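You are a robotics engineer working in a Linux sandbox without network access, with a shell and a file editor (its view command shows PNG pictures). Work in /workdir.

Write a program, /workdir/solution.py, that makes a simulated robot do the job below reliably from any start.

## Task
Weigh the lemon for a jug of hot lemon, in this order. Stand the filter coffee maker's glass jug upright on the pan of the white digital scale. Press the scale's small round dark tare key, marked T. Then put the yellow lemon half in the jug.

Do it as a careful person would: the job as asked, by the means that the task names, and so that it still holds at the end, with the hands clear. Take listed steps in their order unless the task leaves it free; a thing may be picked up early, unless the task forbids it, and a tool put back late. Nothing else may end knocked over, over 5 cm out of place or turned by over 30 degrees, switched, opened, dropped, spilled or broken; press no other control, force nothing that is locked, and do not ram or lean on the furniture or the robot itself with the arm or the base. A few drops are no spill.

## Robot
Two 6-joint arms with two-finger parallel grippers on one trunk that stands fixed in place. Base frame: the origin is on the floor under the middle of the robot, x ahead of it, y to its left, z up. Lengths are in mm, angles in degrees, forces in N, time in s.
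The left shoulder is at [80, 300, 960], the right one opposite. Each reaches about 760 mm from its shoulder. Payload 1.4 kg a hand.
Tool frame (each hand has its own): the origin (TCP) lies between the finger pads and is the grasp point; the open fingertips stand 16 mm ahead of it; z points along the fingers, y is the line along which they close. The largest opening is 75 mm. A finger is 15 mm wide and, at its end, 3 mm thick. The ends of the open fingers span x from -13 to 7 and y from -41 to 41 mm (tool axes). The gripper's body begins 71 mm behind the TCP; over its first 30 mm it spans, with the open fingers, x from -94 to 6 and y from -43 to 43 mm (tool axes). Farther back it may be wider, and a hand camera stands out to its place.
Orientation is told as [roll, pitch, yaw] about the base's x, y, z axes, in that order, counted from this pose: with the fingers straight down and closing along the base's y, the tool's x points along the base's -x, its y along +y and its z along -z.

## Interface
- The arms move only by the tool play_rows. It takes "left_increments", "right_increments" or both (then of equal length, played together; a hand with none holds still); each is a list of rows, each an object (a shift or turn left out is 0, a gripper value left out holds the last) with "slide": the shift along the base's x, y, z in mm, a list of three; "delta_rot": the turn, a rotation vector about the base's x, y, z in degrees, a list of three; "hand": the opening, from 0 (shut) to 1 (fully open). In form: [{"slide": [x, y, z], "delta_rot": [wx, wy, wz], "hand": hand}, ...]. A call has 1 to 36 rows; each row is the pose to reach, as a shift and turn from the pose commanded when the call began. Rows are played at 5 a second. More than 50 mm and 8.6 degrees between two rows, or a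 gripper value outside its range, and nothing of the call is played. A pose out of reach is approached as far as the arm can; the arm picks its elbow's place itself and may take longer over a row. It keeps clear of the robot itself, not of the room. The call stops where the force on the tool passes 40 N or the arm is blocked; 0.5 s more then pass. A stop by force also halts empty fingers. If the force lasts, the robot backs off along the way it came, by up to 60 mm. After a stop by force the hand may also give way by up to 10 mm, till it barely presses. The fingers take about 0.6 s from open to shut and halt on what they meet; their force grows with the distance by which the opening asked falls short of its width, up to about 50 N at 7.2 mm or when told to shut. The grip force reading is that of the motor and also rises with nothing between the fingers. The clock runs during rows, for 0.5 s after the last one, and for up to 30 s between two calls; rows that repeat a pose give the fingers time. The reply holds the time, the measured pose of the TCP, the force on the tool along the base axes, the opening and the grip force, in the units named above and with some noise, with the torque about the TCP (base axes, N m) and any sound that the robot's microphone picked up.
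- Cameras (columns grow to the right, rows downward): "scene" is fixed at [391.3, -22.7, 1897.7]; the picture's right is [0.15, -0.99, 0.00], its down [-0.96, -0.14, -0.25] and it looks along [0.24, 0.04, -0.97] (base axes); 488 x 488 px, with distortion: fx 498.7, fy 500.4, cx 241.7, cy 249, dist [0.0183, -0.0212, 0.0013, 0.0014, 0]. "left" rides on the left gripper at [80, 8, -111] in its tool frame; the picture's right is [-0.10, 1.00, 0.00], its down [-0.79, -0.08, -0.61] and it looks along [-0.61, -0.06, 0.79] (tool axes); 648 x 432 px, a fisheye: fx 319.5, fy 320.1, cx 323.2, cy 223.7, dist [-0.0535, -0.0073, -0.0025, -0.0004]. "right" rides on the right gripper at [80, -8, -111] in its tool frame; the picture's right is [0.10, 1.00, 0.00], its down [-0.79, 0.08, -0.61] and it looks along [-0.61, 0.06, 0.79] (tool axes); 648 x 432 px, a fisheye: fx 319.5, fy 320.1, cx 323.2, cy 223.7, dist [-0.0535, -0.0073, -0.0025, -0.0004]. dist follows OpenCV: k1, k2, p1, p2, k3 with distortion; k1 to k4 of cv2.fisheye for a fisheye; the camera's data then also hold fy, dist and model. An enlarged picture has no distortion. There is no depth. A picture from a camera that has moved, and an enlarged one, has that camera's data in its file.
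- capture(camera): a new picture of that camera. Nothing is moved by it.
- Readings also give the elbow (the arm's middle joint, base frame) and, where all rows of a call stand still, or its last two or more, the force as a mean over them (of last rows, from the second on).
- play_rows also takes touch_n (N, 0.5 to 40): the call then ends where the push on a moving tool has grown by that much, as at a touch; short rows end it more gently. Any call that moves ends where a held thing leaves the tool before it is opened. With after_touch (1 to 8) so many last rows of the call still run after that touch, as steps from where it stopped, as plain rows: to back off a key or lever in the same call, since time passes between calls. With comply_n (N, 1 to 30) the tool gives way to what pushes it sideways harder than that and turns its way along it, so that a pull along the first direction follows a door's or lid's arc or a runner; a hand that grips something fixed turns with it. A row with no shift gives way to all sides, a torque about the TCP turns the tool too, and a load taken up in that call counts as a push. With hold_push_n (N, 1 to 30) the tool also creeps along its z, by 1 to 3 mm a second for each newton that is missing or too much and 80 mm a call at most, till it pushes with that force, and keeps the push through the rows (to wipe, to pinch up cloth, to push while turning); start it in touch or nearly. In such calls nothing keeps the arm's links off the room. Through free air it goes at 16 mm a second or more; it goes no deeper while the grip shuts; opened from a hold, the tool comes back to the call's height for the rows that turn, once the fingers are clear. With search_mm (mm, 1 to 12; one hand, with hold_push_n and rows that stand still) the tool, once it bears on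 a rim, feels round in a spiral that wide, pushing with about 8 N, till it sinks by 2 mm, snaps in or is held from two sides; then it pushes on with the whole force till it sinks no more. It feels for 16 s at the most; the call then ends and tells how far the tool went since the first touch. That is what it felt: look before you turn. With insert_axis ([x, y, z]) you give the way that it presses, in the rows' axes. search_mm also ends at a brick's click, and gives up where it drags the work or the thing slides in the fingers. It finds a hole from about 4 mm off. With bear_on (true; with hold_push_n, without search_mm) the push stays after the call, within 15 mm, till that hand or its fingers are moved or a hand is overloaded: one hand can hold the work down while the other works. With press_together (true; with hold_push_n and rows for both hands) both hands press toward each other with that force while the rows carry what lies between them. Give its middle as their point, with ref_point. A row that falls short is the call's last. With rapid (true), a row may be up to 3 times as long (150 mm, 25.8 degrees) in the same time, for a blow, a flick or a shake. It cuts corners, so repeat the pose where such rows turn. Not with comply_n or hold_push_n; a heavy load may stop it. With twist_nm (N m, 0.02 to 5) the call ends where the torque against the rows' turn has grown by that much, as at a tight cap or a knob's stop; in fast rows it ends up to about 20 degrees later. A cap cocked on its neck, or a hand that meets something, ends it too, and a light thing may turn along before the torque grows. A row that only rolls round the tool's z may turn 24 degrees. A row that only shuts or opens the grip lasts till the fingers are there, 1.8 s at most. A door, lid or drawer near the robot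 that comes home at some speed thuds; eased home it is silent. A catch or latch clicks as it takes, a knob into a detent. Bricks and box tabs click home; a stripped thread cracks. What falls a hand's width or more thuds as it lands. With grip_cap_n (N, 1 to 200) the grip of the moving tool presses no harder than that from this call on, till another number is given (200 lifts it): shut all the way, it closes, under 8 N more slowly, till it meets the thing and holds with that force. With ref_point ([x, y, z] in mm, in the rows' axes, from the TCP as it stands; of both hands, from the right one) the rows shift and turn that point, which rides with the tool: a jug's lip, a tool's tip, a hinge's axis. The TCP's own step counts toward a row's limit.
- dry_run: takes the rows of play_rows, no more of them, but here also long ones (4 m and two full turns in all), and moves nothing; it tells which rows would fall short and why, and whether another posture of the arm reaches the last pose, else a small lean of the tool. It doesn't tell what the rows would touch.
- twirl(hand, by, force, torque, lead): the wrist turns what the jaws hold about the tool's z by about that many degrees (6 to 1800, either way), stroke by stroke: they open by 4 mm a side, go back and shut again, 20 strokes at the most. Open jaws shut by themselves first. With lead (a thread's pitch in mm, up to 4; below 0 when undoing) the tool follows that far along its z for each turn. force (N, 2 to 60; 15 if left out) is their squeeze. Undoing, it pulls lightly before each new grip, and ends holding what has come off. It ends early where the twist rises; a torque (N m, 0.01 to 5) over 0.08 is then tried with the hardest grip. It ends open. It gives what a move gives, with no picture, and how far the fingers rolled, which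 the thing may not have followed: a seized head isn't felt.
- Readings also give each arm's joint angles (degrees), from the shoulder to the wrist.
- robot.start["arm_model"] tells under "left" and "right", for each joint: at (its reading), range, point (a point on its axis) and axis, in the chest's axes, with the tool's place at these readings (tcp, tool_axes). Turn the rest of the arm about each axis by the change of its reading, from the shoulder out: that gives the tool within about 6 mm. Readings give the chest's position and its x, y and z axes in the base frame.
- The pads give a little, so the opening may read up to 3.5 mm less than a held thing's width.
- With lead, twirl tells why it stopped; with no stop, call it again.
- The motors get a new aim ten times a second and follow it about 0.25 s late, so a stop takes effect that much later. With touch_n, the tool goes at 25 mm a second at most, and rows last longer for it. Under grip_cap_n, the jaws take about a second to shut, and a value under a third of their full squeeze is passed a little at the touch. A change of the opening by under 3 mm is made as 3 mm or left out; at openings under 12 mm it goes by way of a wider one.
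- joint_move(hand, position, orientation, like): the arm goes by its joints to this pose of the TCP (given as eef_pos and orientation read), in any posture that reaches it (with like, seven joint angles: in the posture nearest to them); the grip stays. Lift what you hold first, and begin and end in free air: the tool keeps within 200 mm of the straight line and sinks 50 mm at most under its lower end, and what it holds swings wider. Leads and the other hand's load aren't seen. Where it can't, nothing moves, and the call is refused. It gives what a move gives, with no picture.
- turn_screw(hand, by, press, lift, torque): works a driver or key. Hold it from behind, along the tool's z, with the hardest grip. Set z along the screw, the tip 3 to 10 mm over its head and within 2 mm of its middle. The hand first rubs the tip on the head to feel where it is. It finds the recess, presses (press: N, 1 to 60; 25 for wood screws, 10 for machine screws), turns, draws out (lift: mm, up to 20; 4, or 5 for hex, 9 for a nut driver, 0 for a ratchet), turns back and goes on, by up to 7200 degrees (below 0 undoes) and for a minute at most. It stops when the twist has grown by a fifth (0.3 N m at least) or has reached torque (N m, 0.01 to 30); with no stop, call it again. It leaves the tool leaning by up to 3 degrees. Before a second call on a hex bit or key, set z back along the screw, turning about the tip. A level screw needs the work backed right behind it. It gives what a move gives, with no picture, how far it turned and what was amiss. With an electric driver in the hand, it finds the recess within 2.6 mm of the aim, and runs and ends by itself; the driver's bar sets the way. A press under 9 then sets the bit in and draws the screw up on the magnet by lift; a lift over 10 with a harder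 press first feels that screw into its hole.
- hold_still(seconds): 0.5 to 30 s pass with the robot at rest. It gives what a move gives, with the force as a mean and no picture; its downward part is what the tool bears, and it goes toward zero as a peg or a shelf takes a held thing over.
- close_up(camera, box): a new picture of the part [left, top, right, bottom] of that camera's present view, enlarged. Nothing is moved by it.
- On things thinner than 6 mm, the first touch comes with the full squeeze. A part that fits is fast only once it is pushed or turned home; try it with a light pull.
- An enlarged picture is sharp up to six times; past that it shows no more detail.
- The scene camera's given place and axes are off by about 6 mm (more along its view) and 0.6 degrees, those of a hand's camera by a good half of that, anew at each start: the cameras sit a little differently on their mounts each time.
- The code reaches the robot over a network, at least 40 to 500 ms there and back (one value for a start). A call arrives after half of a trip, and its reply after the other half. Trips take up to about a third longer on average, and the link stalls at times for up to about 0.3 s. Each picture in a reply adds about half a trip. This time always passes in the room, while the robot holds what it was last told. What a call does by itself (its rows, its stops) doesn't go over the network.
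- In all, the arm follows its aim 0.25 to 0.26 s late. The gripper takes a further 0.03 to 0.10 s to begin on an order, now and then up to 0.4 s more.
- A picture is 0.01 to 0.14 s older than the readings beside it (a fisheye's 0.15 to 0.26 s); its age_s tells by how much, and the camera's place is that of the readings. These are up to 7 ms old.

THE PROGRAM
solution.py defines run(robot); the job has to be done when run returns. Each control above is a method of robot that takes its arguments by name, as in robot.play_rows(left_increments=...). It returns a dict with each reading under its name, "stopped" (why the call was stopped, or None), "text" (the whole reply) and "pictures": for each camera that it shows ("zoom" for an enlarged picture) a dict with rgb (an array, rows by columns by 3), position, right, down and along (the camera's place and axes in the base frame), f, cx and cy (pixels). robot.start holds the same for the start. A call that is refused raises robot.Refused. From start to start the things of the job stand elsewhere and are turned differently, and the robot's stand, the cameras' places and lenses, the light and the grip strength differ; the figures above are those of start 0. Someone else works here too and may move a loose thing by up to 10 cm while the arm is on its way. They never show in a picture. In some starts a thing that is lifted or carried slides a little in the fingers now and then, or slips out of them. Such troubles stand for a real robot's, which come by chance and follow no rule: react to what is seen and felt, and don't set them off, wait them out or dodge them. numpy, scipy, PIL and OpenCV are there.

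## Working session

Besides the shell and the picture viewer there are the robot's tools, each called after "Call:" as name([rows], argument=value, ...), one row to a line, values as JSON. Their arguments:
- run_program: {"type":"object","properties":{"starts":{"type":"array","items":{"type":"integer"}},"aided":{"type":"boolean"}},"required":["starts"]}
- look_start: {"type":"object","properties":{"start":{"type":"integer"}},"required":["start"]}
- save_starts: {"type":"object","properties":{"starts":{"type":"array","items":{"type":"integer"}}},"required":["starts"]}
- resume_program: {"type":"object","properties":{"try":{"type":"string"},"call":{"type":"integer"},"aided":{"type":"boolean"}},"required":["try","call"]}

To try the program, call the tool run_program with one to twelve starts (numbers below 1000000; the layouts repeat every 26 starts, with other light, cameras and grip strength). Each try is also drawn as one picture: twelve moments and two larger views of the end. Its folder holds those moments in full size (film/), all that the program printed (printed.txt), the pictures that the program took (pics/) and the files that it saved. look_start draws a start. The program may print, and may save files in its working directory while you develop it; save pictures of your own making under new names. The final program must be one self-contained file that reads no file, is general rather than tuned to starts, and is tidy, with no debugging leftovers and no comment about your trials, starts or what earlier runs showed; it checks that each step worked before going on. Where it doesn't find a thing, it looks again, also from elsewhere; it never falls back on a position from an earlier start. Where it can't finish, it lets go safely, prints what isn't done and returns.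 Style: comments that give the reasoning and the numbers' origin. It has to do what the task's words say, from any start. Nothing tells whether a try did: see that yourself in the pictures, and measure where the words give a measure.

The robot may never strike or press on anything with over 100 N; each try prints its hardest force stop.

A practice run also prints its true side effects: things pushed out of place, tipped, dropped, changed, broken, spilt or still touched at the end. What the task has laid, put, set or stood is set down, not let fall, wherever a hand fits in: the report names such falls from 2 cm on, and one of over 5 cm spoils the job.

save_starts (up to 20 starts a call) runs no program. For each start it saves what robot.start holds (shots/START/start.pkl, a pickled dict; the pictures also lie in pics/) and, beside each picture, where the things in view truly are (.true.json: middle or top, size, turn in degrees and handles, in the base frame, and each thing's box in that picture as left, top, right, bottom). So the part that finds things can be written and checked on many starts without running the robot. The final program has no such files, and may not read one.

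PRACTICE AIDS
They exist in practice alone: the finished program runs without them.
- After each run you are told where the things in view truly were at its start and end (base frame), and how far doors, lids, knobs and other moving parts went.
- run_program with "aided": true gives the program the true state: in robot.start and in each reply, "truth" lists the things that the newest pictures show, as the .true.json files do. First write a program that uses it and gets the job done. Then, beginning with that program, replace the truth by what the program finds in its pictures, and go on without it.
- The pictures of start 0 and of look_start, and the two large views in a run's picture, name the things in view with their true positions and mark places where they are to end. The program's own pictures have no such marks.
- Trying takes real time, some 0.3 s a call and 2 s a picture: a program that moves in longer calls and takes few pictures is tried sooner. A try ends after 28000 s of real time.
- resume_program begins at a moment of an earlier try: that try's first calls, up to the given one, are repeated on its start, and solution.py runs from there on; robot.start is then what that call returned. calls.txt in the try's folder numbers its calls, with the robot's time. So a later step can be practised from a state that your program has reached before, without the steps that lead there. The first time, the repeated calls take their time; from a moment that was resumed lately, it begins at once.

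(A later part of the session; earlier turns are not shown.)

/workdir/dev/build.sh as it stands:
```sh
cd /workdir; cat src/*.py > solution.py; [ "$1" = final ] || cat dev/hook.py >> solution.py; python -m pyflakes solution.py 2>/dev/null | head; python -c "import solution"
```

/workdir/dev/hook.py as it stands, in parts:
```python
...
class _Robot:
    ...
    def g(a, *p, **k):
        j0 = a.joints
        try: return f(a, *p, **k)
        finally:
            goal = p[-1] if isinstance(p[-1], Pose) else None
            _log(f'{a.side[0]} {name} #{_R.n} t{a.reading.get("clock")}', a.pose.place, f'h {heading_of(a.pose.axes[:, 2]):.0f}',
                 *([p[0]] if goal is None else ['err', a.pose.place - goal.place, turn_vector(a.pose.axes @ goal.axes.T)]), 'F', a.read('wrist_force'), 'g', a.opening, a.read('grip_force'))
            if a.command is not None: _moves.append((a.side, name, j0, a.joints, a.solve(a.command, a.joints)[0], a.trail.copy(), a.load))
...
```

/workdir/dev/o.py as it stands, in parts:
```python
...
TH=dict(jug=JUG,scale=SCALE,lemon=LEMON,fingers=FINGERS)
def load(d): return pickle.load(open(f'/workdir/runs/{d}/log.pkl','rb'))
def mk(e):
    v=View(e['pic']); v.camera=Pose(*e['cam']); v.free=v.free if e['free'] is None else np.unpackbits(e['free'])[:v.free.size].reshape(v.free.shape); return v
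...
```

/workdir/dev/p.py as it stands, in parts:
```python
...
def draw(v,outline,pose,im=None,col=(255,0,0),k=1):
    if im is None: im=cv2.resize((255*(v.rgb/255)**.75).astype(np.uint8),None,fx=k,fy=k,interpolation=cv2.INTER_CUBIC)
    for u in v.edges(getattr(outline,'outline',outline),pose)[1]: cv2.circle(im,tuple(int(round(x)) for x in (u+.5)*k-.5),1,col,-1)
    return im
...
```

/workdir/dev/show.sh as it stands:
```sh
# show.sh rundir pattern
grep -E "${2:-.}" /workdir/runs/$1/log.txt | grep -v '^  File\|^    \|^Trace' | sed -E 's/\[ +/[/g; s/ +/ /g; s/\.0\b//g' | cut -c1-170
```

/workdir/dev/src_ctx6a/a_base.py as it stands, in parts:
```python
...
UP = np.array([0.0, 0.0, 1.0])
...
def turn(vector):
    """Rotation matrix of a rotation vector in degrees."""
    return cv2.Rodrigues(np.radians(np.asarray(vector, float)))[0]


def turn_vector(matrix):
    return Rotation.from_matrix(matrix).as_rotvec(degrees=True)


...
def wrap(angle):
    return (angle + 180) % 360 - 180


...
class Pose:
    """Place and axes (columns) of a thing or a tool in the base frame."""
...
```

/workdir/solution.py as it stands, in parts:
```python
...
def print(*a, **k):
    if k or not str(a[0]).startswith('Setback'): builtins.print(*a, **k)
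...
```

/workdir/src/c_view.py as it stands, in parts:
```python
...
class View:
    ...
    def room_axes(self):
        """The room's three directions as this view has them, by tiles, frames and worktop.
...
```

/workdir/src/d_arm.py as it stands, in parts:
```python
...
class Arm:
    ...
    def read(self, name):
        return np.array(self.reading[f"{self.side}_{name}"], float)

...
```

```bash
cd /workdir && cat dev/hook.py; cat dev/injj.sh dev/injj.py; cat dev/inj.sh dev/inj.py; cat dev/o.py; cat dev/sum.py dev/st.py
```

```text
# ==== dev hook
import pickle, traceback, time
np.set_printoptions(precision=1, suppress=True, linewidth=200)
_L = open('log.txt', 'w'); _views = []; _moves = []; _T = {}; _ims = []
def _log(*a): print(*a, file=_L, flush=True)
_INJ = dict(armed=False, left=0, near=50, span=8, jugs=0, carrying=False, p=0, leg=1000)
class _Robot:
    def __init__(s, r): s._r = r; s.n = 0; s.pic = None
    def __getattr__(s, k):
        v = getattr(s._r, k)
        if not callable(v) or k == 'Refused': return v
        def f(**kw):
            hit = False
            if k == 'play_rows' and _INJ['jugs'] > 0 and _INJ['carrying']:
                (key, rows), = [(a, b) for a, b in kw.items() if a.endswith('increments')]
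                if 25 < np.linalg.norm(rows[-1]['slide'][:2]) < _INJ['leg'] and _INJ['rng'].random() < _INJ['p']:
                    n = int(_INJ['rng'].integers(0, max(len(rows) - 3, 1))); hit = True; _INJ['jugs'] -= 1; _INJ['carrying'] = False
                    kw = {key: [dict(r, hand=0.3) if i >= n else r for i, r in enumerate(rows[:n + 3])]}
                    _log('INJECT jug row', n, 'of', len(rows), _tr('jug'))
            if k == 'play_rows' and _INJ['armed']:
                _INJ['armed'] = False; rows = kw['right_increments']; hit = True
                far = [i for i, r in enumerate(rows) if np.linalg.norm(np.subtract(r['slide'], rows[-1]['slide'])) > _INJ['near']]
                n = int(_INJ['rng'].integers(max(far[-1] - _INJ['span'], 0), far[-1] + 1))
                kw = dict(right_increments=[dict(r, hand=0.9) if i >= n else r for i, r in enumerate(rows[:n + 3])])
                _log('INJECT row', n, 'of', len(rows))
            r = v(**kw); s.n += 1
            if hit and _INJ['p']: s._r.play_rows(**{list(kw)[0]: [dict(hand=0.0)] * 3})
            if hit: r = dict(r, stopped='injected')
            for t in r.get('truth') or []: _T[t['name']] = t
            if r.get('pictures'): s.pic = list(r['pictures'].values())[0]
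            if r['stopped']: _log('  STOP', r['stopped'][:150])
            for l in r['text'].split('\n'):
                if l.startswith('heard') or 'out of reach' in l: _log('  ', s.n, l[:200])
            return r
        return f
def _tr(name):
    t = _T.get({'jug': 'coffee jug', 'scale': 'kitchen scale', 'lemon': 'lemon half'}.get(name))
    if not t: return ''
    if name == 'jug':
        return f"true {np.array(t['centre'][:2]) + 24.5 * level(t['yaw'] + 180)[:2]} z {t['foot_top_z']} h {wrap(t['yaw'] + 180)} tilt {t['tilt']}"
    return f"true {t['centre']} {t['yaw']} tilt {t['tilt']}"
_best = View.best
def best(s, thing, poses, **k):
    poses = list(poses)
    share, pose = max((s.fit(thing, p, **k) for p in poses), key=lambda e: e[0], default=(0, None))
    _log(f'  see #{_R.n} v{len(_views)} {thing.name} {share:.2f}', *([] if pose is None else [pose.place, f'h {pose.heading:.1f} tilt {pose.tilt:.1f}']), _tr(thing.name), '' if share >= thing.enough else 'NONE')
    _views.append(dict(n=_R.n, pic=_R.pic, cam=(s.camera.place, s.camera.axes), free=np.packbits(s.free), thing=thing.name, share=share, k=k,
                       pose=pose and (pose.place, pose.axes), guess=getattr(s, 'guess', None), truth=dict(_T)))
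    return pose if share >= thing.enough else None
View.best = best
_loc = View.locate
def locate(s, thing, guess, spread, **k):
    s.guess = (guess.place, guess.axes, spread); return _loc(s, thing, guess, spread, **k)
View.locate = locate
_dig = View.digits
def digits(s, scale):
    d = _dig(s, scale); _log('  digits', _R.n, d)
    _views.append(dict(n=_R.n, pic=_R.pic, cam=(s.camera.place, s.camera.axes), free=np.packbits(s.free), thing='digits', share=d or 0, pose=(scale.place, scale.axes), truth=dict(_T)))
    return d
View.digits = digits
def _wrap_arm(name):
    f = getattr(Arm, name)
    def g(a, *p, **k):
        j0 = a.joints
        try: return f(a, *p, **k)
        finally:
            goal = p[-1] if isinstance(p[-1], Pose) else None
            _log(f'{a.side[0]} {name} #{_R.n} t{a.reading.get("clock")}', a.pose.place, f'h {heading_of(a.pose.axes[:, 2]):.0f}',
                 *([p[0]] if goal is None else ['err', a.pose.place - goal.place, turn_vector(a.pose.axes @ goal.axes.T)]), 'F', a.read('wrist_force'), 'g', a.opening, a.read('grip_force'))
            if a.command is not None: _moves.append((a.side, name, j0, a.joints, a.solve(a.command, a.joints)[0], a.trail.copy(), a.load))
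    setattr(Arm, name, g)
for _n in 'move push_down grip go_by_joints'.split(): _wrap_arm(_n)
_jos = Job.jug_on_scale
def jos(s, *a, **k):
    p = _jos(s, *a, **k); o = ''
    if 'coffee jug' in _T and 'kitchen scale' in _T:
        t, c = _T['coffee jug'], _T['kitchen scale']
        o = f"true {np.array(t['centre'][:2]) + 24.5 * level(t['yaw'] + 180)[:2] - c['centre'][:2]} low {t['foot_top_z'][0] - 808} mid {t['centre'][2] - 64 - 808} tilt {t['tilt']}"
    _log('  REL', p.place, f'tilt {p.tilt:.1f}', o); return p
Job.jug_on_scale = jos
_lij = Job.lemon_in_jug
def lij(s):
    r = _lij(s); _log('  INJUG', r, _R.n, _tr('lemon'))
    _views.append(dict(n=_R.n, pic=_R.pic, cam=(np.zeros(3), np.eye(3)), free=None, thing='injug', share=float(r), pose=None, truth=dict(_T), scale=(s.scale.place, s.scale.axes), stood=(s.stood.place, s.stood.axes))); return r
Job.lemon_in_jug = lij
_dl = Job.draw_lemon_in
def dl(s, a, l):
    _log('RAKE', l.place); p = _dl(s, a, l); _log('  to', p.place); return p
Job.draw_lemon_in = dl
_drop = Job.drop_lemon
def drop(s, a, h):
    if _INJ['left'] > 0: _INJ['left'] -= 1; _INJ['armed'] = True
    return _drop(s, a, h)
Job.drop_lemon = drop
_carry = Job.carry_jug
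def carry(s, a, h):
    _INJ['carrying'] = True
    try: return _carry(s, a, h)
    finally: _INJ['carrying'] = False
Job.carry_jug = carry
_si = Setback.__init__
def si(s, *a): _log('SETBACK', *a); _si(s, *a)
Setback.__init__ = si
_run = run
def run(robot):
    global _R
    _R = _Robot(robot); _INJ['rng'] = np.random.default_rng(int(abs(robot.start['left_eef_pos'][0] * 1000 + robot.start['right_eef_pos'][1] * 77)))
    try: _run(_R)
    except Exception as e:
        _log(traceback.format_exc()); print('EXC', repr(e)[:200])
    finally:
        pickle.dump(({k: v for k, v in robot.start.items() if k != 'pictures'}, _views, _moves), open('log.pkl', 'wb'))
sh /workdir/dev/inj.sh 0; cat >> /workdir/solution.py <<X
_INJ['jugs'] = $1; _INJ['p'] = $2; ATTEMPTS = $1 + 4
Job.press_tare = Job.add_lemon = lambda s: None
X
import sys,glob,re
for d in sorted(glob.glob(f'/workdir/runs/{sys.argv[1]}_*'),key=lambda x:int(x.split('start')[1])):
    TX=re.sub(r'\.0\b','',open(d+'/log.txt').read()); o=[]; sc=None; want=False
    for l in TX.split('\n'):
        m=re.search(r'scale .*true \[(\d+), (\S+),',l)
        if m and not sc: sc=int(m[1]),int(m[2])
        m=re.search(r'see #(\d+) v(\d+) jug (\S+).*true \[ *(\S+) +(\S+) *\] z \[(\d+).*h (\S+) tilt (\d+)(.*)',l)
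        if m and (want or 'NONE' in m[9]): o.append(f'#{m[1]}v{m[2]} {m[3]} ({float(m[4])-sc[0]:.0f},{float(m[5])-sc[1]:.0f},{m[6]}) h{m[7]} t{m[8]}{m[9]}'); want=False
        if l.startswith('INJECT'): o.append('\n  drop '+l[15:24]); want=True
        if l.startswith('SETBACK') and 'injected' not in l: o.append('!'+l[8:60])
        m=re.match(r'(\w) grip #\d+.* 0 F.* g (\S+) (\S+)',l)
        if m and float(m[3])>20: o.append(f'{m[1]}g{m[2]}')
        if l.startswith('Traceback'): o.append('EXC')
    print(d.split('start')[1],sc,'end',re.findall(r'scale .*true \[(\d+), (\S+),.*\] (\S+)',TX)[-1],' '.join(o)[:1100])
sh /workdir/dev/build.sh; cat >> /workdir/solution.py <<X
_INJ['left'] = $1; ATTEMPTS = $1 + 8
import builtins
def print(*a, **k):
    if k or not str(a[0]).startswith('Setback'): builtins.print(*a, **k)
X
import sys,glob,re
for d in sorted(glob.glob(f'/workdir/runs/{sys.argv[1]}_*'),key=lambda x:int(x.split('start')[1])):
    TX=re.sub(r'\.0\b','',open(d+'/log.txt').read()); L=TX.split('\n'); o=[]; sc=None
    for l in L:
        m=re.search(r'scale .*true \[(\d+), (\S+),',l)
        if m and not sc: sc=int(m[1]),int(m[2])
        m=re.search(r'INJUG (\w+) (\d+) true \[(\d+), (\S+), (\d+)\] \S+ tilt (\d+)',l)
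        if m: o.append(f'\n  #{m[2]} ({int(m[3])-sc[0]},{int(m[4])-sc[1]},{m[5]}) t{m[6]}'+(' IN' if m[1]=='True' else ''))
        if l.startswith('INJECT'): o.append('drop')
        if l.startswith('RAKE'): o.append('rake')
        if l.startswith('SETBACK') and 'injected' not in l: o.append('!'+l[8:60])
        m=re.match(r'r grip #\d+.*\] h (\S+) 0 F.* g (\S+)',l)
        if m and float(m[2])>20: o.append(f'h{m[1]}g{m[2]}')
        if l.startswith('Traceback'): o.append('EXC')
    print(d.split('start')[1],sc,'end',re.findall(r'scale .*true \[(\d+), (\S+),.*\] (\S+)',TX)[-1],' '.join(o))
# overlay montage: o.py rundir [view indices...]
exec(open('/workdir/dev/p.py').read())
TH=dict(jug=JUG,scale=SCALE,lemon=LEMON,fingers=FINGERS)
def load(d): return pickle.load(open(f'/workdir/runs/{d}/log.pkl','rb'))
def mk(e):
    v=View(e['pic']); v.camera=Pose(*e['cam']); v.free=v.free if e['free'] is None else np.unpackbits(e['free'])[:v.free.size].reshape(v.free.shape); return v
def tile(e,i,w=324,h=250,pose=None):
    v=mk(e); th=TH.get(e['thing'],SCALE); P=pose or (e['pose'] and Pose(*e['pose']))
    if P is None: im=cv2.resize(v.rgb.astype(np.uint8),(w,h))
    elif e['thing']=='digits': im=cv2.resize(draw(v,th,P),(w,h))
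    else:
        px=v.edges(th.outline,P)[1].clip(0,v.size); k=min(w/(np.ptp(px[:,0])+40),h/(np.ptp(px[:,1])+40),3)
        im=crop(draw(v,th,P,k=k),(px.min(0)+px.max(0))/2*k,w,h)
    if v.camera.axes[2,1]>0 and P is not None: im=im[::-1,::-1].copy()
    cv2.putText(im,f"{i} {e['thing']} {e['share']:.2f}",(3,14),0,.5,(0,255,255),1); return im
if __name__=='__main__' and len(sys.argv)>1 and sys.argv[0].endswith('/o.py'):
    ims=[]
    for a in sys.argv[1:]:
        if 'start' in a: st,V,M=load(a)
        elif a=='all': ims+=[tile(e,i) for i,e in enumerate(V)]
        else: ims.append(tile(V[int(a)],int(a)))
    mont(ims,min(len(ims),5))
import sys,glob,re,pickle,numpy as np
for d in sorted(glob.glob(f'/workdir/runs/{sys.argv[1]}_*'),key=lambda x:int(x.split('start')[1])):
    L=open(d+'/log.txt').read().split('\n'); o=[]
    sh={}
    for l in L:
        m=re.match(r'  see #(\d+) v(\d+) (\w+) ([\d.]+)',l)
        if m: sh.setdefault(m[3],[]).append(float(m[4]))
        if l.startswith('SETBACK') or l.startswith('RAKE') or 'heard' in l or 'NONE' in l: o.append(re.sub(r'\s+',' ',l.replace('heard: ','').replace('SETBACK','!'))[:70].strip())
        m=re.match(r'(\w) grip #(\d+).*\] h \S+ (\S+) F.* g (\S+) (\S+)',l)
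        if m and m[3]=='0' and not(9.5<float(m[5])<12 and float(m[4])<20): o.append(f'{m[1]}g#{m[2]}:{m[4]}')
    print(d.split('start')[1],{k:min(v) for k,v in sh.items()},' | '.join(o))
import sys,glob,re,numpy as np
np.set_printoptions(precision=1,suppress=True,linewidth=200)
num=lambda s:np.array(s.split(),float)
for run in sys.argv[1:]:
    S=[];O=[]
    for d in sorted(glob.glob(f'/workdir/runs/{run}_*')):
        L=open(d+'/log.txt').read().split('\n'); prev=None; rel=None; got=False
        for l in L:
            m=re.match(r'(\w) (move|settle) #(\d+) t\S+ \[([^]]*)\] h \S+ err \[([^]]*)\].* g (\S+) ',l)
            if m:
                if m[2]=='settle': S.append((m[1],float(m[6]),np.linalg.norm(prev[1]),np.linalg.norm(num(m[5])),int(m[3])-prev[0]))
                prev=(int(m[3]),num(m[5]))
            m=re.match(r'  REL.*true \[([^]]*)\] low (\S+) mid \S+ tilt (\S+)',l)
            if m: rel=num(m[1])-[18,0]
            if 'digits' in l and not got: got=True; O.append(rel)
    print(run,'offsets',' '.join(str(o) for o in O))
    print(' settles',len(S),'active:',' '.join(f'{s[0]}{s[1]:.0f}:{s[2]:.1f}>{s[3]:.1f}/{s[4]}' for s in S if s[4]))
```

```bash
cd /workdir && sh dev/show.sh 028_start17 'see|SETB|REL|INJ|grip' | head -60; echo; sh dev/show.sh 028_start22 'see|SETB|REL|INJ|grip|digits' | tail -32
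```

```text
 see #2 v0 fingers 0.63 [455.7 250.9 966.5] h 179.3 tilt 115.2 
 see #5 v1 fingers 0.61 [404.4 -301.2 968. ] h -179.9 tilt 135.8 
 see #7 v2 scale 0.80 [641.1 -231.2 823.7] h -0.5 tilt 0.4 true [660, -235, 799] -90 tilt 0 
 see #9 v3 jug 0.64 [755.4 195.3 828.6] h 9.5 tilt 0.6 true [764. 206.1] z [828, 956] h 12 tilt 0 
 see #11 v4 jug 0.62 [765.3 198. 828.1] h 10.5 tilt 0.4 true [764. 206.1] z [828, 956] h 12 tilt 0 
 see #13 v5 jug 0.59 [765.7 202.6 826.6] h 10.7 tilt 0.8 true [764. 206.1] z [828, 956] h 12 tilt 0 
 see #15 v6 jug 0.58 [768. 203.5 828.1] h 10.1 tilt 1.8 true [764. 206.1] z [828, 956] h 12 tilt 0 
l grip #17 t26.2 [690.3 189. 899.3] h 10 0 F [-2.4 0.7 1.5] g 12.4 51.8
 see #20 v7 jug 0.56 [611.4 176.5 822.2] h -19.9 tilt 1.5 true [609.3 178.4] z [818, 954] h -18 tilt 2 
 see #20 v8 scale 0.73 [647.3 -225.3 812.4] h -2.5 tilt 1 true [660, -235, 799] -90 tilt 0 
 REL [-53.5 399.7 15.3] tilt 1.8 true [-50.7 413.4] low 10 mid 14 tilt 2
 see #22 v9 jug 0.53 [604.9 77.9 807.1] h -22.1 tilt 1.6 true [604. 82.6] z [801, 937] h -20 tilt 2 
 REL [-55.9 301.1 -0.9] tilt 1.4 true [-56. 317.6] low -7 mid -3 tilt 2
 see #24 v10 jug 0.48 [601.6 -23.8 809.1] h -22.8 tilt 3.3 true [600. -16.4] z [801, 937] h -20 tilt 2 
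 REL [-54.7 199.3 -0.2] tilt 2.4 true [-60. 218.6] low -7 mid -3 tilt 2
 see #26 v11 jug 0.52 [600. -38.6 808.4] h -22.9 tilt 1.7 true [600. -32.4] z [801, 938] h -20 tilt 2 
 REL [-55.6 184.4 -1.1] tilt 1.4 true [-60. 202.6] low -7 mid -3 tilt 2
l grip #31 t51.9 [532. -11.1 863. ] h -23 0 F [-0.1 -0.6 0.2] g 12.8 10.6
 see #34 v12 jug 0.42 [599.9 -41.3 789.3] h -22.6 tilt 1.1 true [605. -36.4] z [789, 921] h -20 tilt 1 
l grip #36 t58.8 [533.9 -12.4 861.5] h -23 75 F [0.5 -1.1 -0.2] g 75 0.1
 see #39 v13 jug 0.60 [602.1 -45.4 791.3] h -21.6 tilt 0.4 true [606. -37.4] z [790, 918] h -20 tilt 0 
 see #39 v14 scale 0.77 [648.5 -242. 814.1] h -2 tilt 1 true [660, -235, 799] -90 tilt 0 
 REL [-53.3 195.3 -19.3] tilt 0.6 true [-54. 197.6] low -18 mid -18 tilt 0
 see #42 v15 jug 0.47 [588.6 -9.5 794.4] h -20.8 tilt 6 true [606. -37.4] z [790, 918] h -20 tilt 0 
 see #42 v16 scale 0.42 [553.7 -113. 802.6] h -10.3 tilt 4.8 true [660, -235, 799] -90 tilt 0 NONE
SETBACK the scale isn't seen where it should be
 see #49 v17 scale 0.80 [641.1 -231.1 823.7] h -0.4 tilt 0.3 true [660, -235, 799] -90 tilt 0 
 see #51 v18 jug 0.61 [598.8 -39.9 790. ] h -22 tilt 0.8 true [606. -37.4] z [790, 918] h -20 tilt 0 
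 see #54 v19 jug 0.44 [589.4 -9.8 793.1] h -20.9 tilt 5.8 true [606. -37.4] z [790, 918] h -20 tilt 0 
 see #54 v20 scale 0.39 [548.4 -112.2 802.1] h -12.8 tilt 4.8 true [660, -235, 799] -90 tilt 0 NONE
SETBACK the scale isn't seen where it should be
 see #61 v21 scale 0.80 [641.1 -231.2 823.3] h -0.4 tilt 0.4 true [660, -235, 799] -90 tilt 0 
 see #63 v22 jug 0.60 [598.7 -39.5 790.3] h -21.9 tilt 0.7 true [606. -37.4] z [790, 918] h -20 tilt 0 
 see #66 v23 jug 0.46 [589.3 -10. 793.2] h -20.9 tilt 5.8 true [606. -37.4] z [790, 918] h -20 tilt 0 
 see #66 v24 scale 0.37 [596.2 -148.5 786.4] h 13.2 tilt 1.7 true [660, -235, 799] -90 tilt 0 NONE
SETBACK the scale isn't seen where it should be
 see #73 v25 scale 0.81 [641.2 -231.2 822.9] h -0.4 tilt 0.3 true [660, -235, 799] -90 tilt 0 
 see #75 v26 jug 0.65 [599.1 -39.1 790.3] h -21.9 tilt 0.5 true [606. -37.4] z [790, 918] h -20 tilt 0 
 see #78 v27 jug 0.46 [589.2 -9.5 793. ] h -20.9 tilt 5.9 true [606. -37.4] z [790, 918] h -20 tilt 0 
 see #78 v28 scale 0.37 [610.6 -165.6 780.1] h 13.5 tilt 1.2 true [660, -235, 799] -90 tilt 0 NONE
SETBACK the scale isn't seen where it should be
 see #85 v29 scale 0.81 [641.1 -231.2 823.6] h -0.4 tilt 0.3 true [660, -235, 799] -90 tilt 0 
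 see #87 v30 jug 0.60 [598.3 -39.9 790.3] h -22.3 tilt 0.6 true [606. -37.4] z [790, 918] h -20 tilt 0 
 see #90 v31 jug 0.45 [588.8 -8.8 792.7] h -20.7 tilt 6 true [606. -37.4] z [790, 918] h -20 tilt 0 
 see #90 v32 scale 0.35 [597.4 -145.1 785.9] h 6.9 tilt 1.8 true [660, -235, 799] -90 tilt 0 NONE
SETBACK the scale isn't seen where it should be
 see #97 v33 scale 0.81 [641.2 -231.2 823.2] h -0.4 tilt 0.3 true [660, -235, 799] -90 tilt 0 
 see #99 v34 jug 0.64 [598.4 -39. 790.3] h -21.9 tilt 0.7 true [606. -37.4] z [790, 918] h -20 tilt 0 
 see #102 v35 jug 0.45 [589.1 -9.6 792.7] h -20.9 tilt 5.8 true [606. -37.4] z [790, 918] h -20 tilt 0 
 see #102 v36 scale 0.32 [612.1 -157.1 781.1] h 12.4 tilt 0.9 true [660, -235, 799] -90 tilt 0 NONE
SETBACK the scale isn't seen where it should be
 see #109 v37 scale 0.81 [641.2 -231.2 823.4] h -0.4 tilt 0.3 true [660, -235, 799] -90 tilt 0 
 see #111 v38 jug 0.63 [598.6 -39.1 790.5] h -21.8 tilt 0.6 true [606. -37.4] z [790, 918] h -20 tilt 0 
 see #114 v39 jug 0.47 [588.8 -9.4 792.7] h -20.9 tilt 5.9 true [606. -37.4] z [790, 918] h -20 tilt 0 
 see #114 v40 scale 0.34 [606.8 -159.9 781.5] h 10.7 tilt 1.4 true [660, -235, 799] -90 tilt 0 NONE
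SETBACK the scale isn't seen where it should be

 see #76 v28 scale 0.71 [717.5 -171.6 826. ] h 0.2 tilt 0.2 true [710, -173, 799] -90 tilt 0 
 see #78 v29 jug 0.31 [666.8 -27.9 856.6] h -16.2 tilt 2.5 true [697. -50.7] z [772, 951] h -26 tilt 16 NONE
 see #78 v30 jug 0.34 [519.8 -6. 839.2] h -50.7 tilt 1.1 true [697. -50.7] z [772, 951] h -26 tilt 16 NONE
 see #79 v31 jug 0.57 [704.4 -64. 824.7] h -24.5 tilt 14.6 true [697. -50.7] z [772, 951] h -26 tilt 16 
 see #82 v32 jug 0.57 [679.7 -43.3 802.1] h -27.6 tilt 9.8 true [697. -50.7] z [772, 951] h -26 tilt 16 
 see #82 v33 scale 0.50 [763.4 -203.8 763.8] h 1.6 tilt 0.1 true [710, -173, 799] -90 tilt 0 
 see #84 v34 jug 0.53 [680.9 -50.5 801.4] h -28 tilt 8.7 true [697. -50.7] z [772, 951] h -26 tilt 16 
 see #86 v35 jug 0.44 [687.3 -55.7 809.4] h -27.7 tilt 10.3 true [697. -50.7] z [772, 951] h -26 tilt 16 
r grip #88 t157.6 [615.7 -5.7 870.7] h -31 0 F [-6.7 -5.3 0.8] g 12.2 52.8
 see #90 v36 jug 0.47 [687.4 -55.4 832.9] h -27.8 tilt 11.4 true [698. -50.7] z [787, 966] h -26 tilt 17 
 see #90 v37 scale 0.48 [782.3 -261. 781.6] h 3.9 tilt 1 true [710, -173, 799] -90 tilt 0 
 REL [-80.1 212.2 49.8] tilt 11.9 true [-12. 122.3] low -21 mid 5 tilt 17
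 see #92 v38 jug 0.57 [748. -126.5 834.2] h -22.6 tilt 9.5 true [747.7 -131.2] z [797, 954] h -22 tilt 9 
 see #92 v39 scale 0.53 [704.8 -170.8 821.8] h 0.7 tilt 4.4 true [710, -173, 799] -90 tilt 0 
 REL [43.9 44.6 8.8] tilt 10.3 true [37.7 41.8] low -11 mid 3 tilt 9
 see #94 v40 jug 0.52 [714.8 -178. 841.3] h -25.4 tilt 4.9 true [722.4 -180. ] z [807, 960] h -24 tilt 7 
 see #94 v41 scale 0.72 [703.9 -163.7 828.5] h -0.8 tilt 4.8 true [710, -173, 799] -90 tilt 0 
 REL [11.2 -13. 13.8] tilt 8.2 true [12.4 -7. ] low -1 mid 11 tilt 7
 see #96 v42 jug 0.44 [717.4 -171.2 851.9] h -26.9 tilt 4.3 true [726. -177.7] z [820, 975] h -26 tilt 7 
 see #96 v43 scale 0.74 [701.9 -158.6 826.3] h -0.5 tilt 5.2 true [710, -173, 799] -90 tilt 0 
 REL [15.8 -10.1 26.5] tilt 7.2 true [16. -4.7] low 12 mid 26 tilt 7
 see #98 v44 jug 0.46 [715.6 -166.8 851.7] h -27 tilt 4.3 true [725.2 -173.4] z [820, 976] h -25 tilt 8 
 see #98 v45 scale 0.76 [701.7 -157.9 825.7] h -0.3 tilt 5.2 true [710, -173, 799] -90 tilt 0 
 REL [14.1 -6.5 26.6] tilt 7.8 true [15.2 -0.4] low 12 mid 26 tilt 8
r grip #104 t180 [646.8 -130.9 890.4] h -25 0 F [-1. 0.1 0. ] g 12.6 11.4
 see #107 v46 jug 0.52 [726.9 -166.4 829.8] h -28 tilt 8.4 true [731. -170.7] z [797, 953] h -26 tilt 9 
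r grip #109 t185.8 [650.6 -129.4 889.1] h -25 75 F [0.3 0. 0. ] g 75 0.1
 see #112 v47 jug 0.57 [735.4 -153.7 813.4] h -23.2 tilt 6.4 true [749.6 -179.6] z [808, 936] h -23 tilt 0 
 see #112 v48 scale 0.52 [710. -150.4 812.7] h -0.1 tilt 5.3 true [710, -173, 799] -90 tilt 0 
 REL [25.4 -3.3 0.9] tilt 1.2 true [39.6 -6.6] low 0 mid 0 tilt 0
 see #119 v49 scale 0.72 [717.3 -171.7 832.2] h 0.3 tilt 4.5 true [710, -173, 799] -90 tilt 0 
 digits 120 3
```

```bash
cd /workdir && python - <<'E'
import sys; sys.argv=['x']
exec(open('/workdir/dev/o.py').read())
ims=[]
for d,idx in (('028_start17',[15,14]),('028_start22',[47,33])):
    st,V,M=load(d)
    for i in idx:
        e=V[i]; v=mk(e); th=TH[e['thing']]
        im=draw(v,th,Pose(*e['pose']),k=1)
        ims.append(im[::-1,::-1].copy() if v.camera.axes[2,1]>0 else im)
import numpy as np,cv2
cv2.imwrite('dev/a.png',np.vstack([np.hstack(ims[:2]),np.hstack(ims[2:])])[...,::-1])
E
```

```text
(no output)
```

View /workdir/dev/a.png

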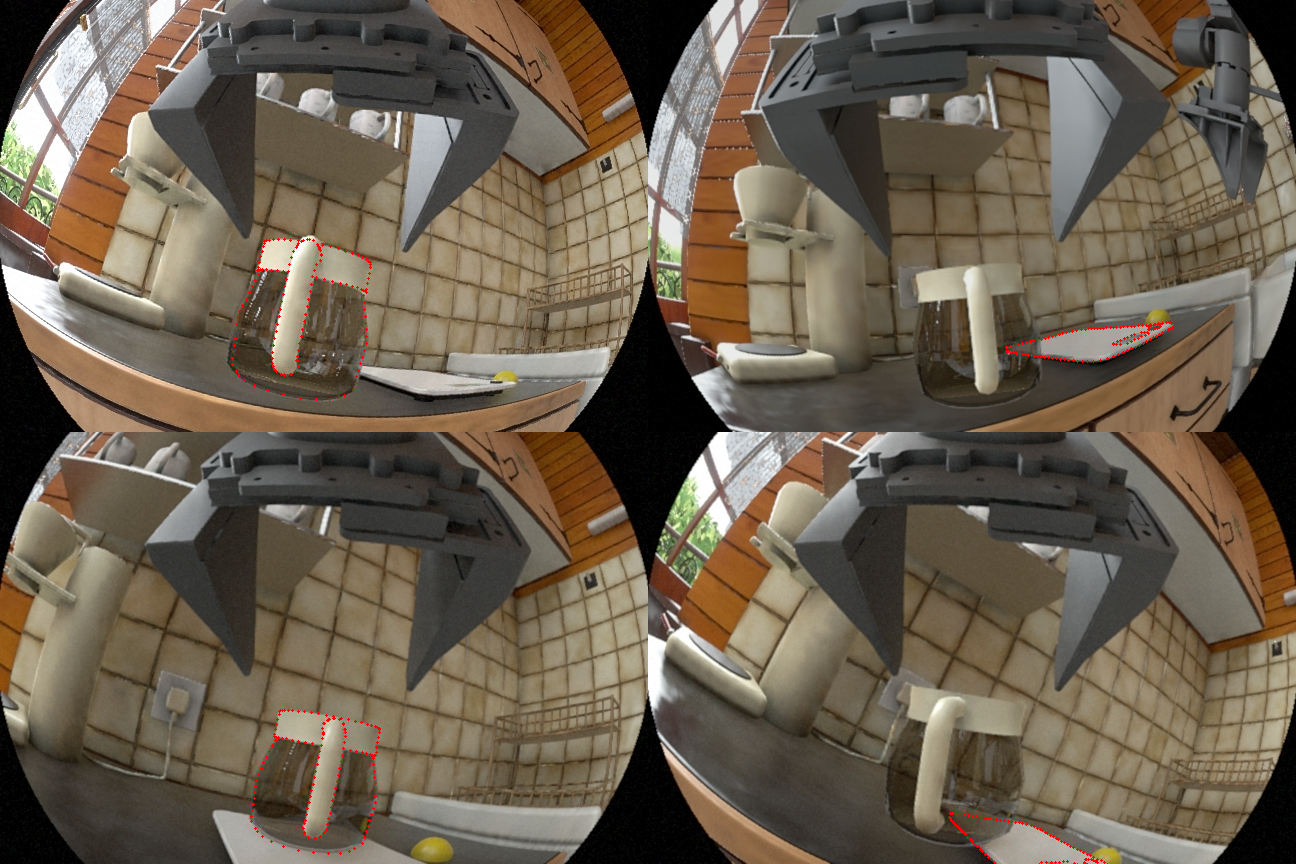

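```bash
cd /workdir && sh dev/build.sh && cat dev/p.py | head -30 && cat > dev/y1.py <<'E'
import sys; A=sys.argv[1:]; sys.argv=['x']
exec(open('/workdir/dev/o.py').read())
for d in A:
    st,V,M=load(d); last=None
    for i,e in enumerate(V):
        if e['thing'] in('jug',) and e['pic'].get('model')=='fisheye' and e['n']!=last and e['pose']:
            last=e['n']; v=mk(e); R=v.room_axes(); P=Pose(*e['pose'])
            t=e['truth'].get('coffee jug')
            print(d,i,'#',e['n'],'cam',v.camera.place,'room',turn_vector(R),'jugtilt',turn_vector(P.axes@turn(-P.heading*UP))[:2],'dh %.1f'%(P.heading-wrap(t['yaw']+180)),'truetilt',t['tilt'])
            if i>24: break
E
python dev/y1.py 028_start17; ls runs | grep -E '^02[4-8]'
```

```text
import pickle,sys,time
for f in 'a_base b_things c_view d_arm e_job'.split(): exec(compile(open(f'/workdir/src/{f}.py').read(),f,'exec'))
np.set_printoptions(precision=1,suppress=True,linewidth=200)
S=[3,6,8,12,13,16,18,19,20,22,25,27]
class Rb: pass
def data(s):
    st,log,mv=pickle.load(open(f'/workdir/runs/010_start{s}/log.pkl','rb')); return st,{t:(side,r,p) for t,side,r,p in log},{t['name']:t for t in st['truth']}
def arm(st,side,r):
    rb=Rb(); rb.start=st; a=Arm(rb,side); a.reading=r; return a
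def draw(v,outline,pose,im=None,col=(255,0,0),k=1):
    if im is None: im=cv2.resize((255*(v.rgb/255)**.75).astype(np.uint8),None,fx=k,fy=k,interpolation=cv2.INTER_CUBIC)
    for u in v.edges(getattr(outline,'outline',outline),pose)[1]: cv2.circle(im,tuple(int(round(x)) for x in (u+.5)*k-.5),1,col,-1)
    return im
def crop(im,c,w,h): return cv2.getRectSubPix(im,(w,h),(float(round(c[0])),float(round(c[1]))))
def mont(ims,cols,out='/workdir/dev/a.png'):
    ims=list(ims)
    while len(ims)%cols: ims.append(ims[0]*0)
    cv2.imwrite(out,np.vstack([np.hstack(ims[r:r+cols]) for r in range(0,len(ims),cols)])[:,:,::-1])
def use(a,L,tag):
    a.reading=L[tag][1]; a.robot.capture=lambda camera:{'pictures':{camera:L[tag][2]}}; return a
def truth(T):
    sc=Pose.upright(np.array(T['kitchen scale']['centre'])+9*UP,T['kitchen scale']['yaw']+90)
    h=T['coffee jug']['yaw']+180; ax=np.array(T['coffee jug']['handles'][0])+103*level(h); ax[2]=828
    return sc,Pose.upright(ax,h),Pose.upright(np.array(T['lemon half']['centre'])-13*UP,0)
028_start17 3 # 9 cam [331.4 258.3 945.8] room [-0.1 -0.  -0. ] jugtilt [0.2 0.6] dh -2.5 truetilt 0
028_start17 4 # 11 cam [445.4 152.  916.4] room [-0.1  0.1  5.1] jugtilt [ 0.2 -0.4] dh -1.5 truetilt 0
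028_start17 5 # 13 cam [510.3 158.5 871.8] room [-0.3  1.   2. ] jugtilt [ 0.1 -0.8] dh -1.3 truetilt 0
028_start17 6 # 15 cam [549.6 170.2 860.4] room [-0.3  0.9  5.6] jugtilt [ 0.2 -1.8] dh -1.9 truetilt 0
028_start17 7 # 20 cam [423.9 253.1 858.5] room [-0.1 -0.1 -1.2] jugtilt [ 1.  -1.1] dh -1.9 truetilt 2
028_start17 9 # 22 cam [420.8 161.1 842.9] room [-0.4  0.1 -0.9] jugtilt [ 0.5 -1.5] dh -2.1 truetilt 2
028_start17 10 # 24 cam [415.7  62.2 843.4] room [-1.1  0.1 -1.5] jugtilt [-1.  -3.2] dh -2.8 truetilt 2
028_start17 11 # 26 cam [415.3  46.4 844.1] room [-0.6  0.5 -0.5] jugtilt [ 0.4 -1.7] dh -2.9 truetilt 2
028_start17 12 # 34 cam [423.8  40.6 815. ] room [-0.5  1.  -0.2] jugtilt [-0.1  1.1] dh -2.6 truetilt 1
028_start17 13 # 39 cam [314.2  88.2 884.9] room [-0.9  0.3 -0.8] jugtilt [-0.4 -0.2] dh -1.6 truetilt 0
028_start17 15 # 42 cam [298.1  68.3 874.3] room [ 8.5  3.7 -0.2] jugtilt [ 6.  -0.2] dh -0.8 truetilt 0
028_start17 18 # 51 cam [331.7 258.8 946.4] room [-0.3  0.4  0.7] jugtilt [ 0.6 -0.6] dh -2.0 truetilt 0
028_start17 19 # 54 cam [294.9  73.2 871.7] room [8.5 3.9 0.1] jugtilt [ 5.8 -0.2] dh -0.9 truetilt 0
028_start17 22 # 63 cam [331.6 257.8 945. ] room [-0.2  0.4  0.8] jugtilt [ 0.4 -0.5] dh -1.9 truetilt 0
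028_start17 23 # 66 cam [293.2  73.3 871.2] room [ 8.6  3.7 -0. ] jugtilt [5.8 0. ] dh -0.9 truetilt 0
028_start17 26 # 75 cam [331.8 258.2 946. ] room [-0.2  0.3  0.8] jugtilt [ 0.3 -0.4] dh -1.9 truetilt 0
024_start10
024_start11
024_start14
024_start15
024_start17
024_start21
024_start23
024_start25
024_start5
024_start6
024_start7
024_start9
025_start21
026_start12
026_start20
026_start24
026_start25
026_start7
026_start9
027_start1
027_start16
027_start22
027_start4
027_start5
028_start17
028_start2
028_start22
028_start5
```

```bash
cd /workdir && cat > dev/y2.py <<'E'
import sys,glob,re; A=sys.argv[1:]; sys.argv=['x']
exec(open('/workdir/dev/o.py').read())
from multiprocessing import Pool
def one(d):
    st,V,M=load(d); last=None; out=[]
    L=open(f'/workdir/runs/{d}/log.txt').read().split('\n'); side={}; s='?'
    for l in L:
        m=re.match(r'(\w) (move|grip|go_by|push)',l)
        if m: s=m[1]
        m=re.match(r'  see #(\d+) v(\d+)',l)
        if m: side[int(m[2])]=s
    seen=set()
    for i,e in enumerate(V):
        if e['thing'] in('jug','scale','lemon') and e['pic'].get('model')=='fisheye' and e['n']!=last and e['pose']:
            last=e['n']; g=e.get('guess')
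            if g is None or g[2]<25 : continue
            v=mk(e); R=turn_vector(v.room_axes()); P=Pose(*e['pose'])
            own=turn_vector(P.axes@turn(-P.heading*UP))[:2]
            out.append(f"{side[i]}{e['thing'][0]}{i}:{R[0]:.0f},{R[1]:.0f}"+(f"({own[0]:.0f},{own[1]:.0f})" if e['thing']!='lemon' else ''))
    return d+' '+' '.join(out[:12]).replace('-0','0')
ds=[x.split('/')[-1] for a in A for x in sorted(glob.glob(f'/workdir/runs/{a}_*'))]
with Pool(4) as p:
    for r in p.map(one,ds): print(r)
E
nproc; python dev/y2.py 024 021
```

```text
2
024_start10 lj4:-1,0(0,-1) lj22:-1,-1(-1,-1) rs26:1,0(0,0) rs29:0,0(0,0) rl34:0,0 rl39:0,0 rj42:0,1(0,0)
024_start11 lj4:0,0(0,-1) lj21:0,0(-1,0) lj23:0,0(0,0) lj32:0,0(0,0) rs36:0,0(0,0) rs39:0,0(0,0) rl44:0,0 rl49:1,-1 rj52:1,0(0,0)
024_start14 lj4:-1,0(0,0) lj10:1,1(1,0) lj12:1,1(2,0) lj29:-1,0(-1,0) rs33:0,0(0,0) rs36:0,0(0,0) rl41:0,0 rj45:0,0(-1,0)
024_start15 lj4:1,0(1,-1) lj21:-2,0(-1,0) rs25:0,0(0,0) rs28:0,0(0,0) rl33:0,0 rl38:-1,-1 rl39:0,3 rl41:0,-1 rl47:1,0 rj50:0,1(0,0)
024_start17 lj4:0,0(0,0) lj20:-1,0(-1,-1) rs24:1,0(0,0) rs27:1,0(0,0) rl32:0,0 rj35:0,0(0,0)
024_start21 lj4:0,0(0,-1) lj21:-1,0(-1,0) rs25:0,0(-1,0) rs28:0,0(0,0) rl33:-1,0 rl40:-1,0 rl45:-1,0 rl50:-1,0 rl51:1,2 rl57:-1,0 rl62:-1,0 rl63:1,2
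024_start23 lj4:-1,0(0,0) lj18:0,0(0,-1) rs22:0,0(0,0) rs25:0,0(0,0) rl30:0,-1 rj33:0,1(1,1)
024_start25 lj4:-1,0(-1,0) lj12:0,-1(0,-1) rj14:-2,0(-1,0) rj29:-1,0(-1,0) rs33:1,0(0,0) rs36:1,0(0,0) rl41:0,0 rj44:0,2(0,0)
024_start5 lj4:-1,-1(0,-1) lj21:-1,0(-1,-1) rs25:0,0(-1,0) rs28:0,0(0,0) rl33:0,0 rj36:-1,1(-1,0)
024_start6 lj4:1,0(1,-1) lj21:-2,0(-1,-1) rs25:0,0(0,0) rs28:0,0(0,0) rl33:0,-1 rj36:0,2(0,0)
024_start7 lj4:0,0(0,-1) lj10:-1,1(-1,0) lj12:-1,1(-1,0) lj19:0,0(-1,0) lj21:0,1(-1,0) lj35:-1,0(-1,0) rs39:0,0(0,0) rs42:0,0(0,0) rl47:0,0 rl52:0,-1 rl58:1,0 rl64:0,0
024_start9 lj4:-2,0(-1,0) lj22:1,0(0,0) lj24:0,0(0,-1) lj29:0,0(-1,-1) lj30:0,0(0,-1) lj35:0,0(-1,-1) lj36:0,0(0,-1) lj41:0,0(-2,-2) lj42:0,0(0,-1) lj47:0,0(-1,-1) lj48:0,0(-1,-1) lj54:0,0(-2,-2)
021_start0 lj4:-1,0(-1,0) lj15:3,-1(2,-2) lj17:3,0(2,-2) lj31:0,0(0,-1) rs35:0,1(0,0) rs38:0,0(0,0) rl43:0,-1 rj46:-1,1(0,0)
021_start1 lj4:-1,0(-1,-1) lj21:0,0(0,-1) rs25:-1,0(-1,0) rs28:-1,0(-1,0) rl33:0,0 rj36:0,0(0,0)
021_start12 lj4:1,0(2,0) lj19:-1,1(-1,1) rs23:0,0(0,0) rs26:1,0(0,0) rl31:1,0 rj35:-1,1(0,0)
021_start19 lj4:0,0(0,-1) lj22:-1,0(-1,0) rs26:0,0(0,0) rs29:0,0(0,0) rl34:1,-1 rj39:1,-1(1,0)
021_start2 lj4:1,-1(1,-1) lj20:-1,0(-1,-1) rs24:1,0(0,0) rs27:0,0(0,0) rl32:0,0 rj35:0,1(0,0)
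021_start20 lj4:1,0(1,-1) lj12:0,-1(-1,-3) rj14:-1,2(-1,-1) rj29:0,0(0,0) rs33:0,0(0,0) rs36:0,0(0,0) rl41:0,-1 rj44:-1,3(-1,0)
021_start24 lj4:0,0(0,-1) lj22:0,0(0,-1) rs26:0,0(0,0) rs29:0,0(0,0) rl34:0,0 rj37:0,0(0,1)
021_start25 lj4:-1,0(-1,-1) lj12:1,0(0,0) lj15:0,0(0,-1) lj17:0,0(0,0) lj19:0,0(0,-1)
021_start27 lj4:-1,0(-1,-1) lj21:0,0(0,-1) rs25:0,0(-1,0) rs28:0,0(0,0) rl33:1,0 rl39:1,0 rj42:0,0(0,0)
021_start3 lj4:-2,0(-1,0) lj25:0,-1(-1,-1) rs29:0,1(-1,0) rs32:0,0(-1,0) rl37:0,0
021_start6 lj4:1,0(1,-1) lj9:-3,1(-2,0) lj11:0,0(-1,1) lj13:-3,0(-2,0) lj15:0,0(-1,-1) lj16:-2,0(-2,-1) lj18:0,0(-3,-9) lj19:-1,-1(-4,-9) lj21:0,0(-4,-9) lj22:-1,0(-4,-8) lj24:0,0(-4,-7) lj25:-2,0(-4,-6)
021_start8 lj4:0,0(0,0) lj22:-2,0(-1,-1) rs26:0,0(-1,0) rs29:0,0(0,0) rl34:0,0 rj37:0,2(-1,0)
```

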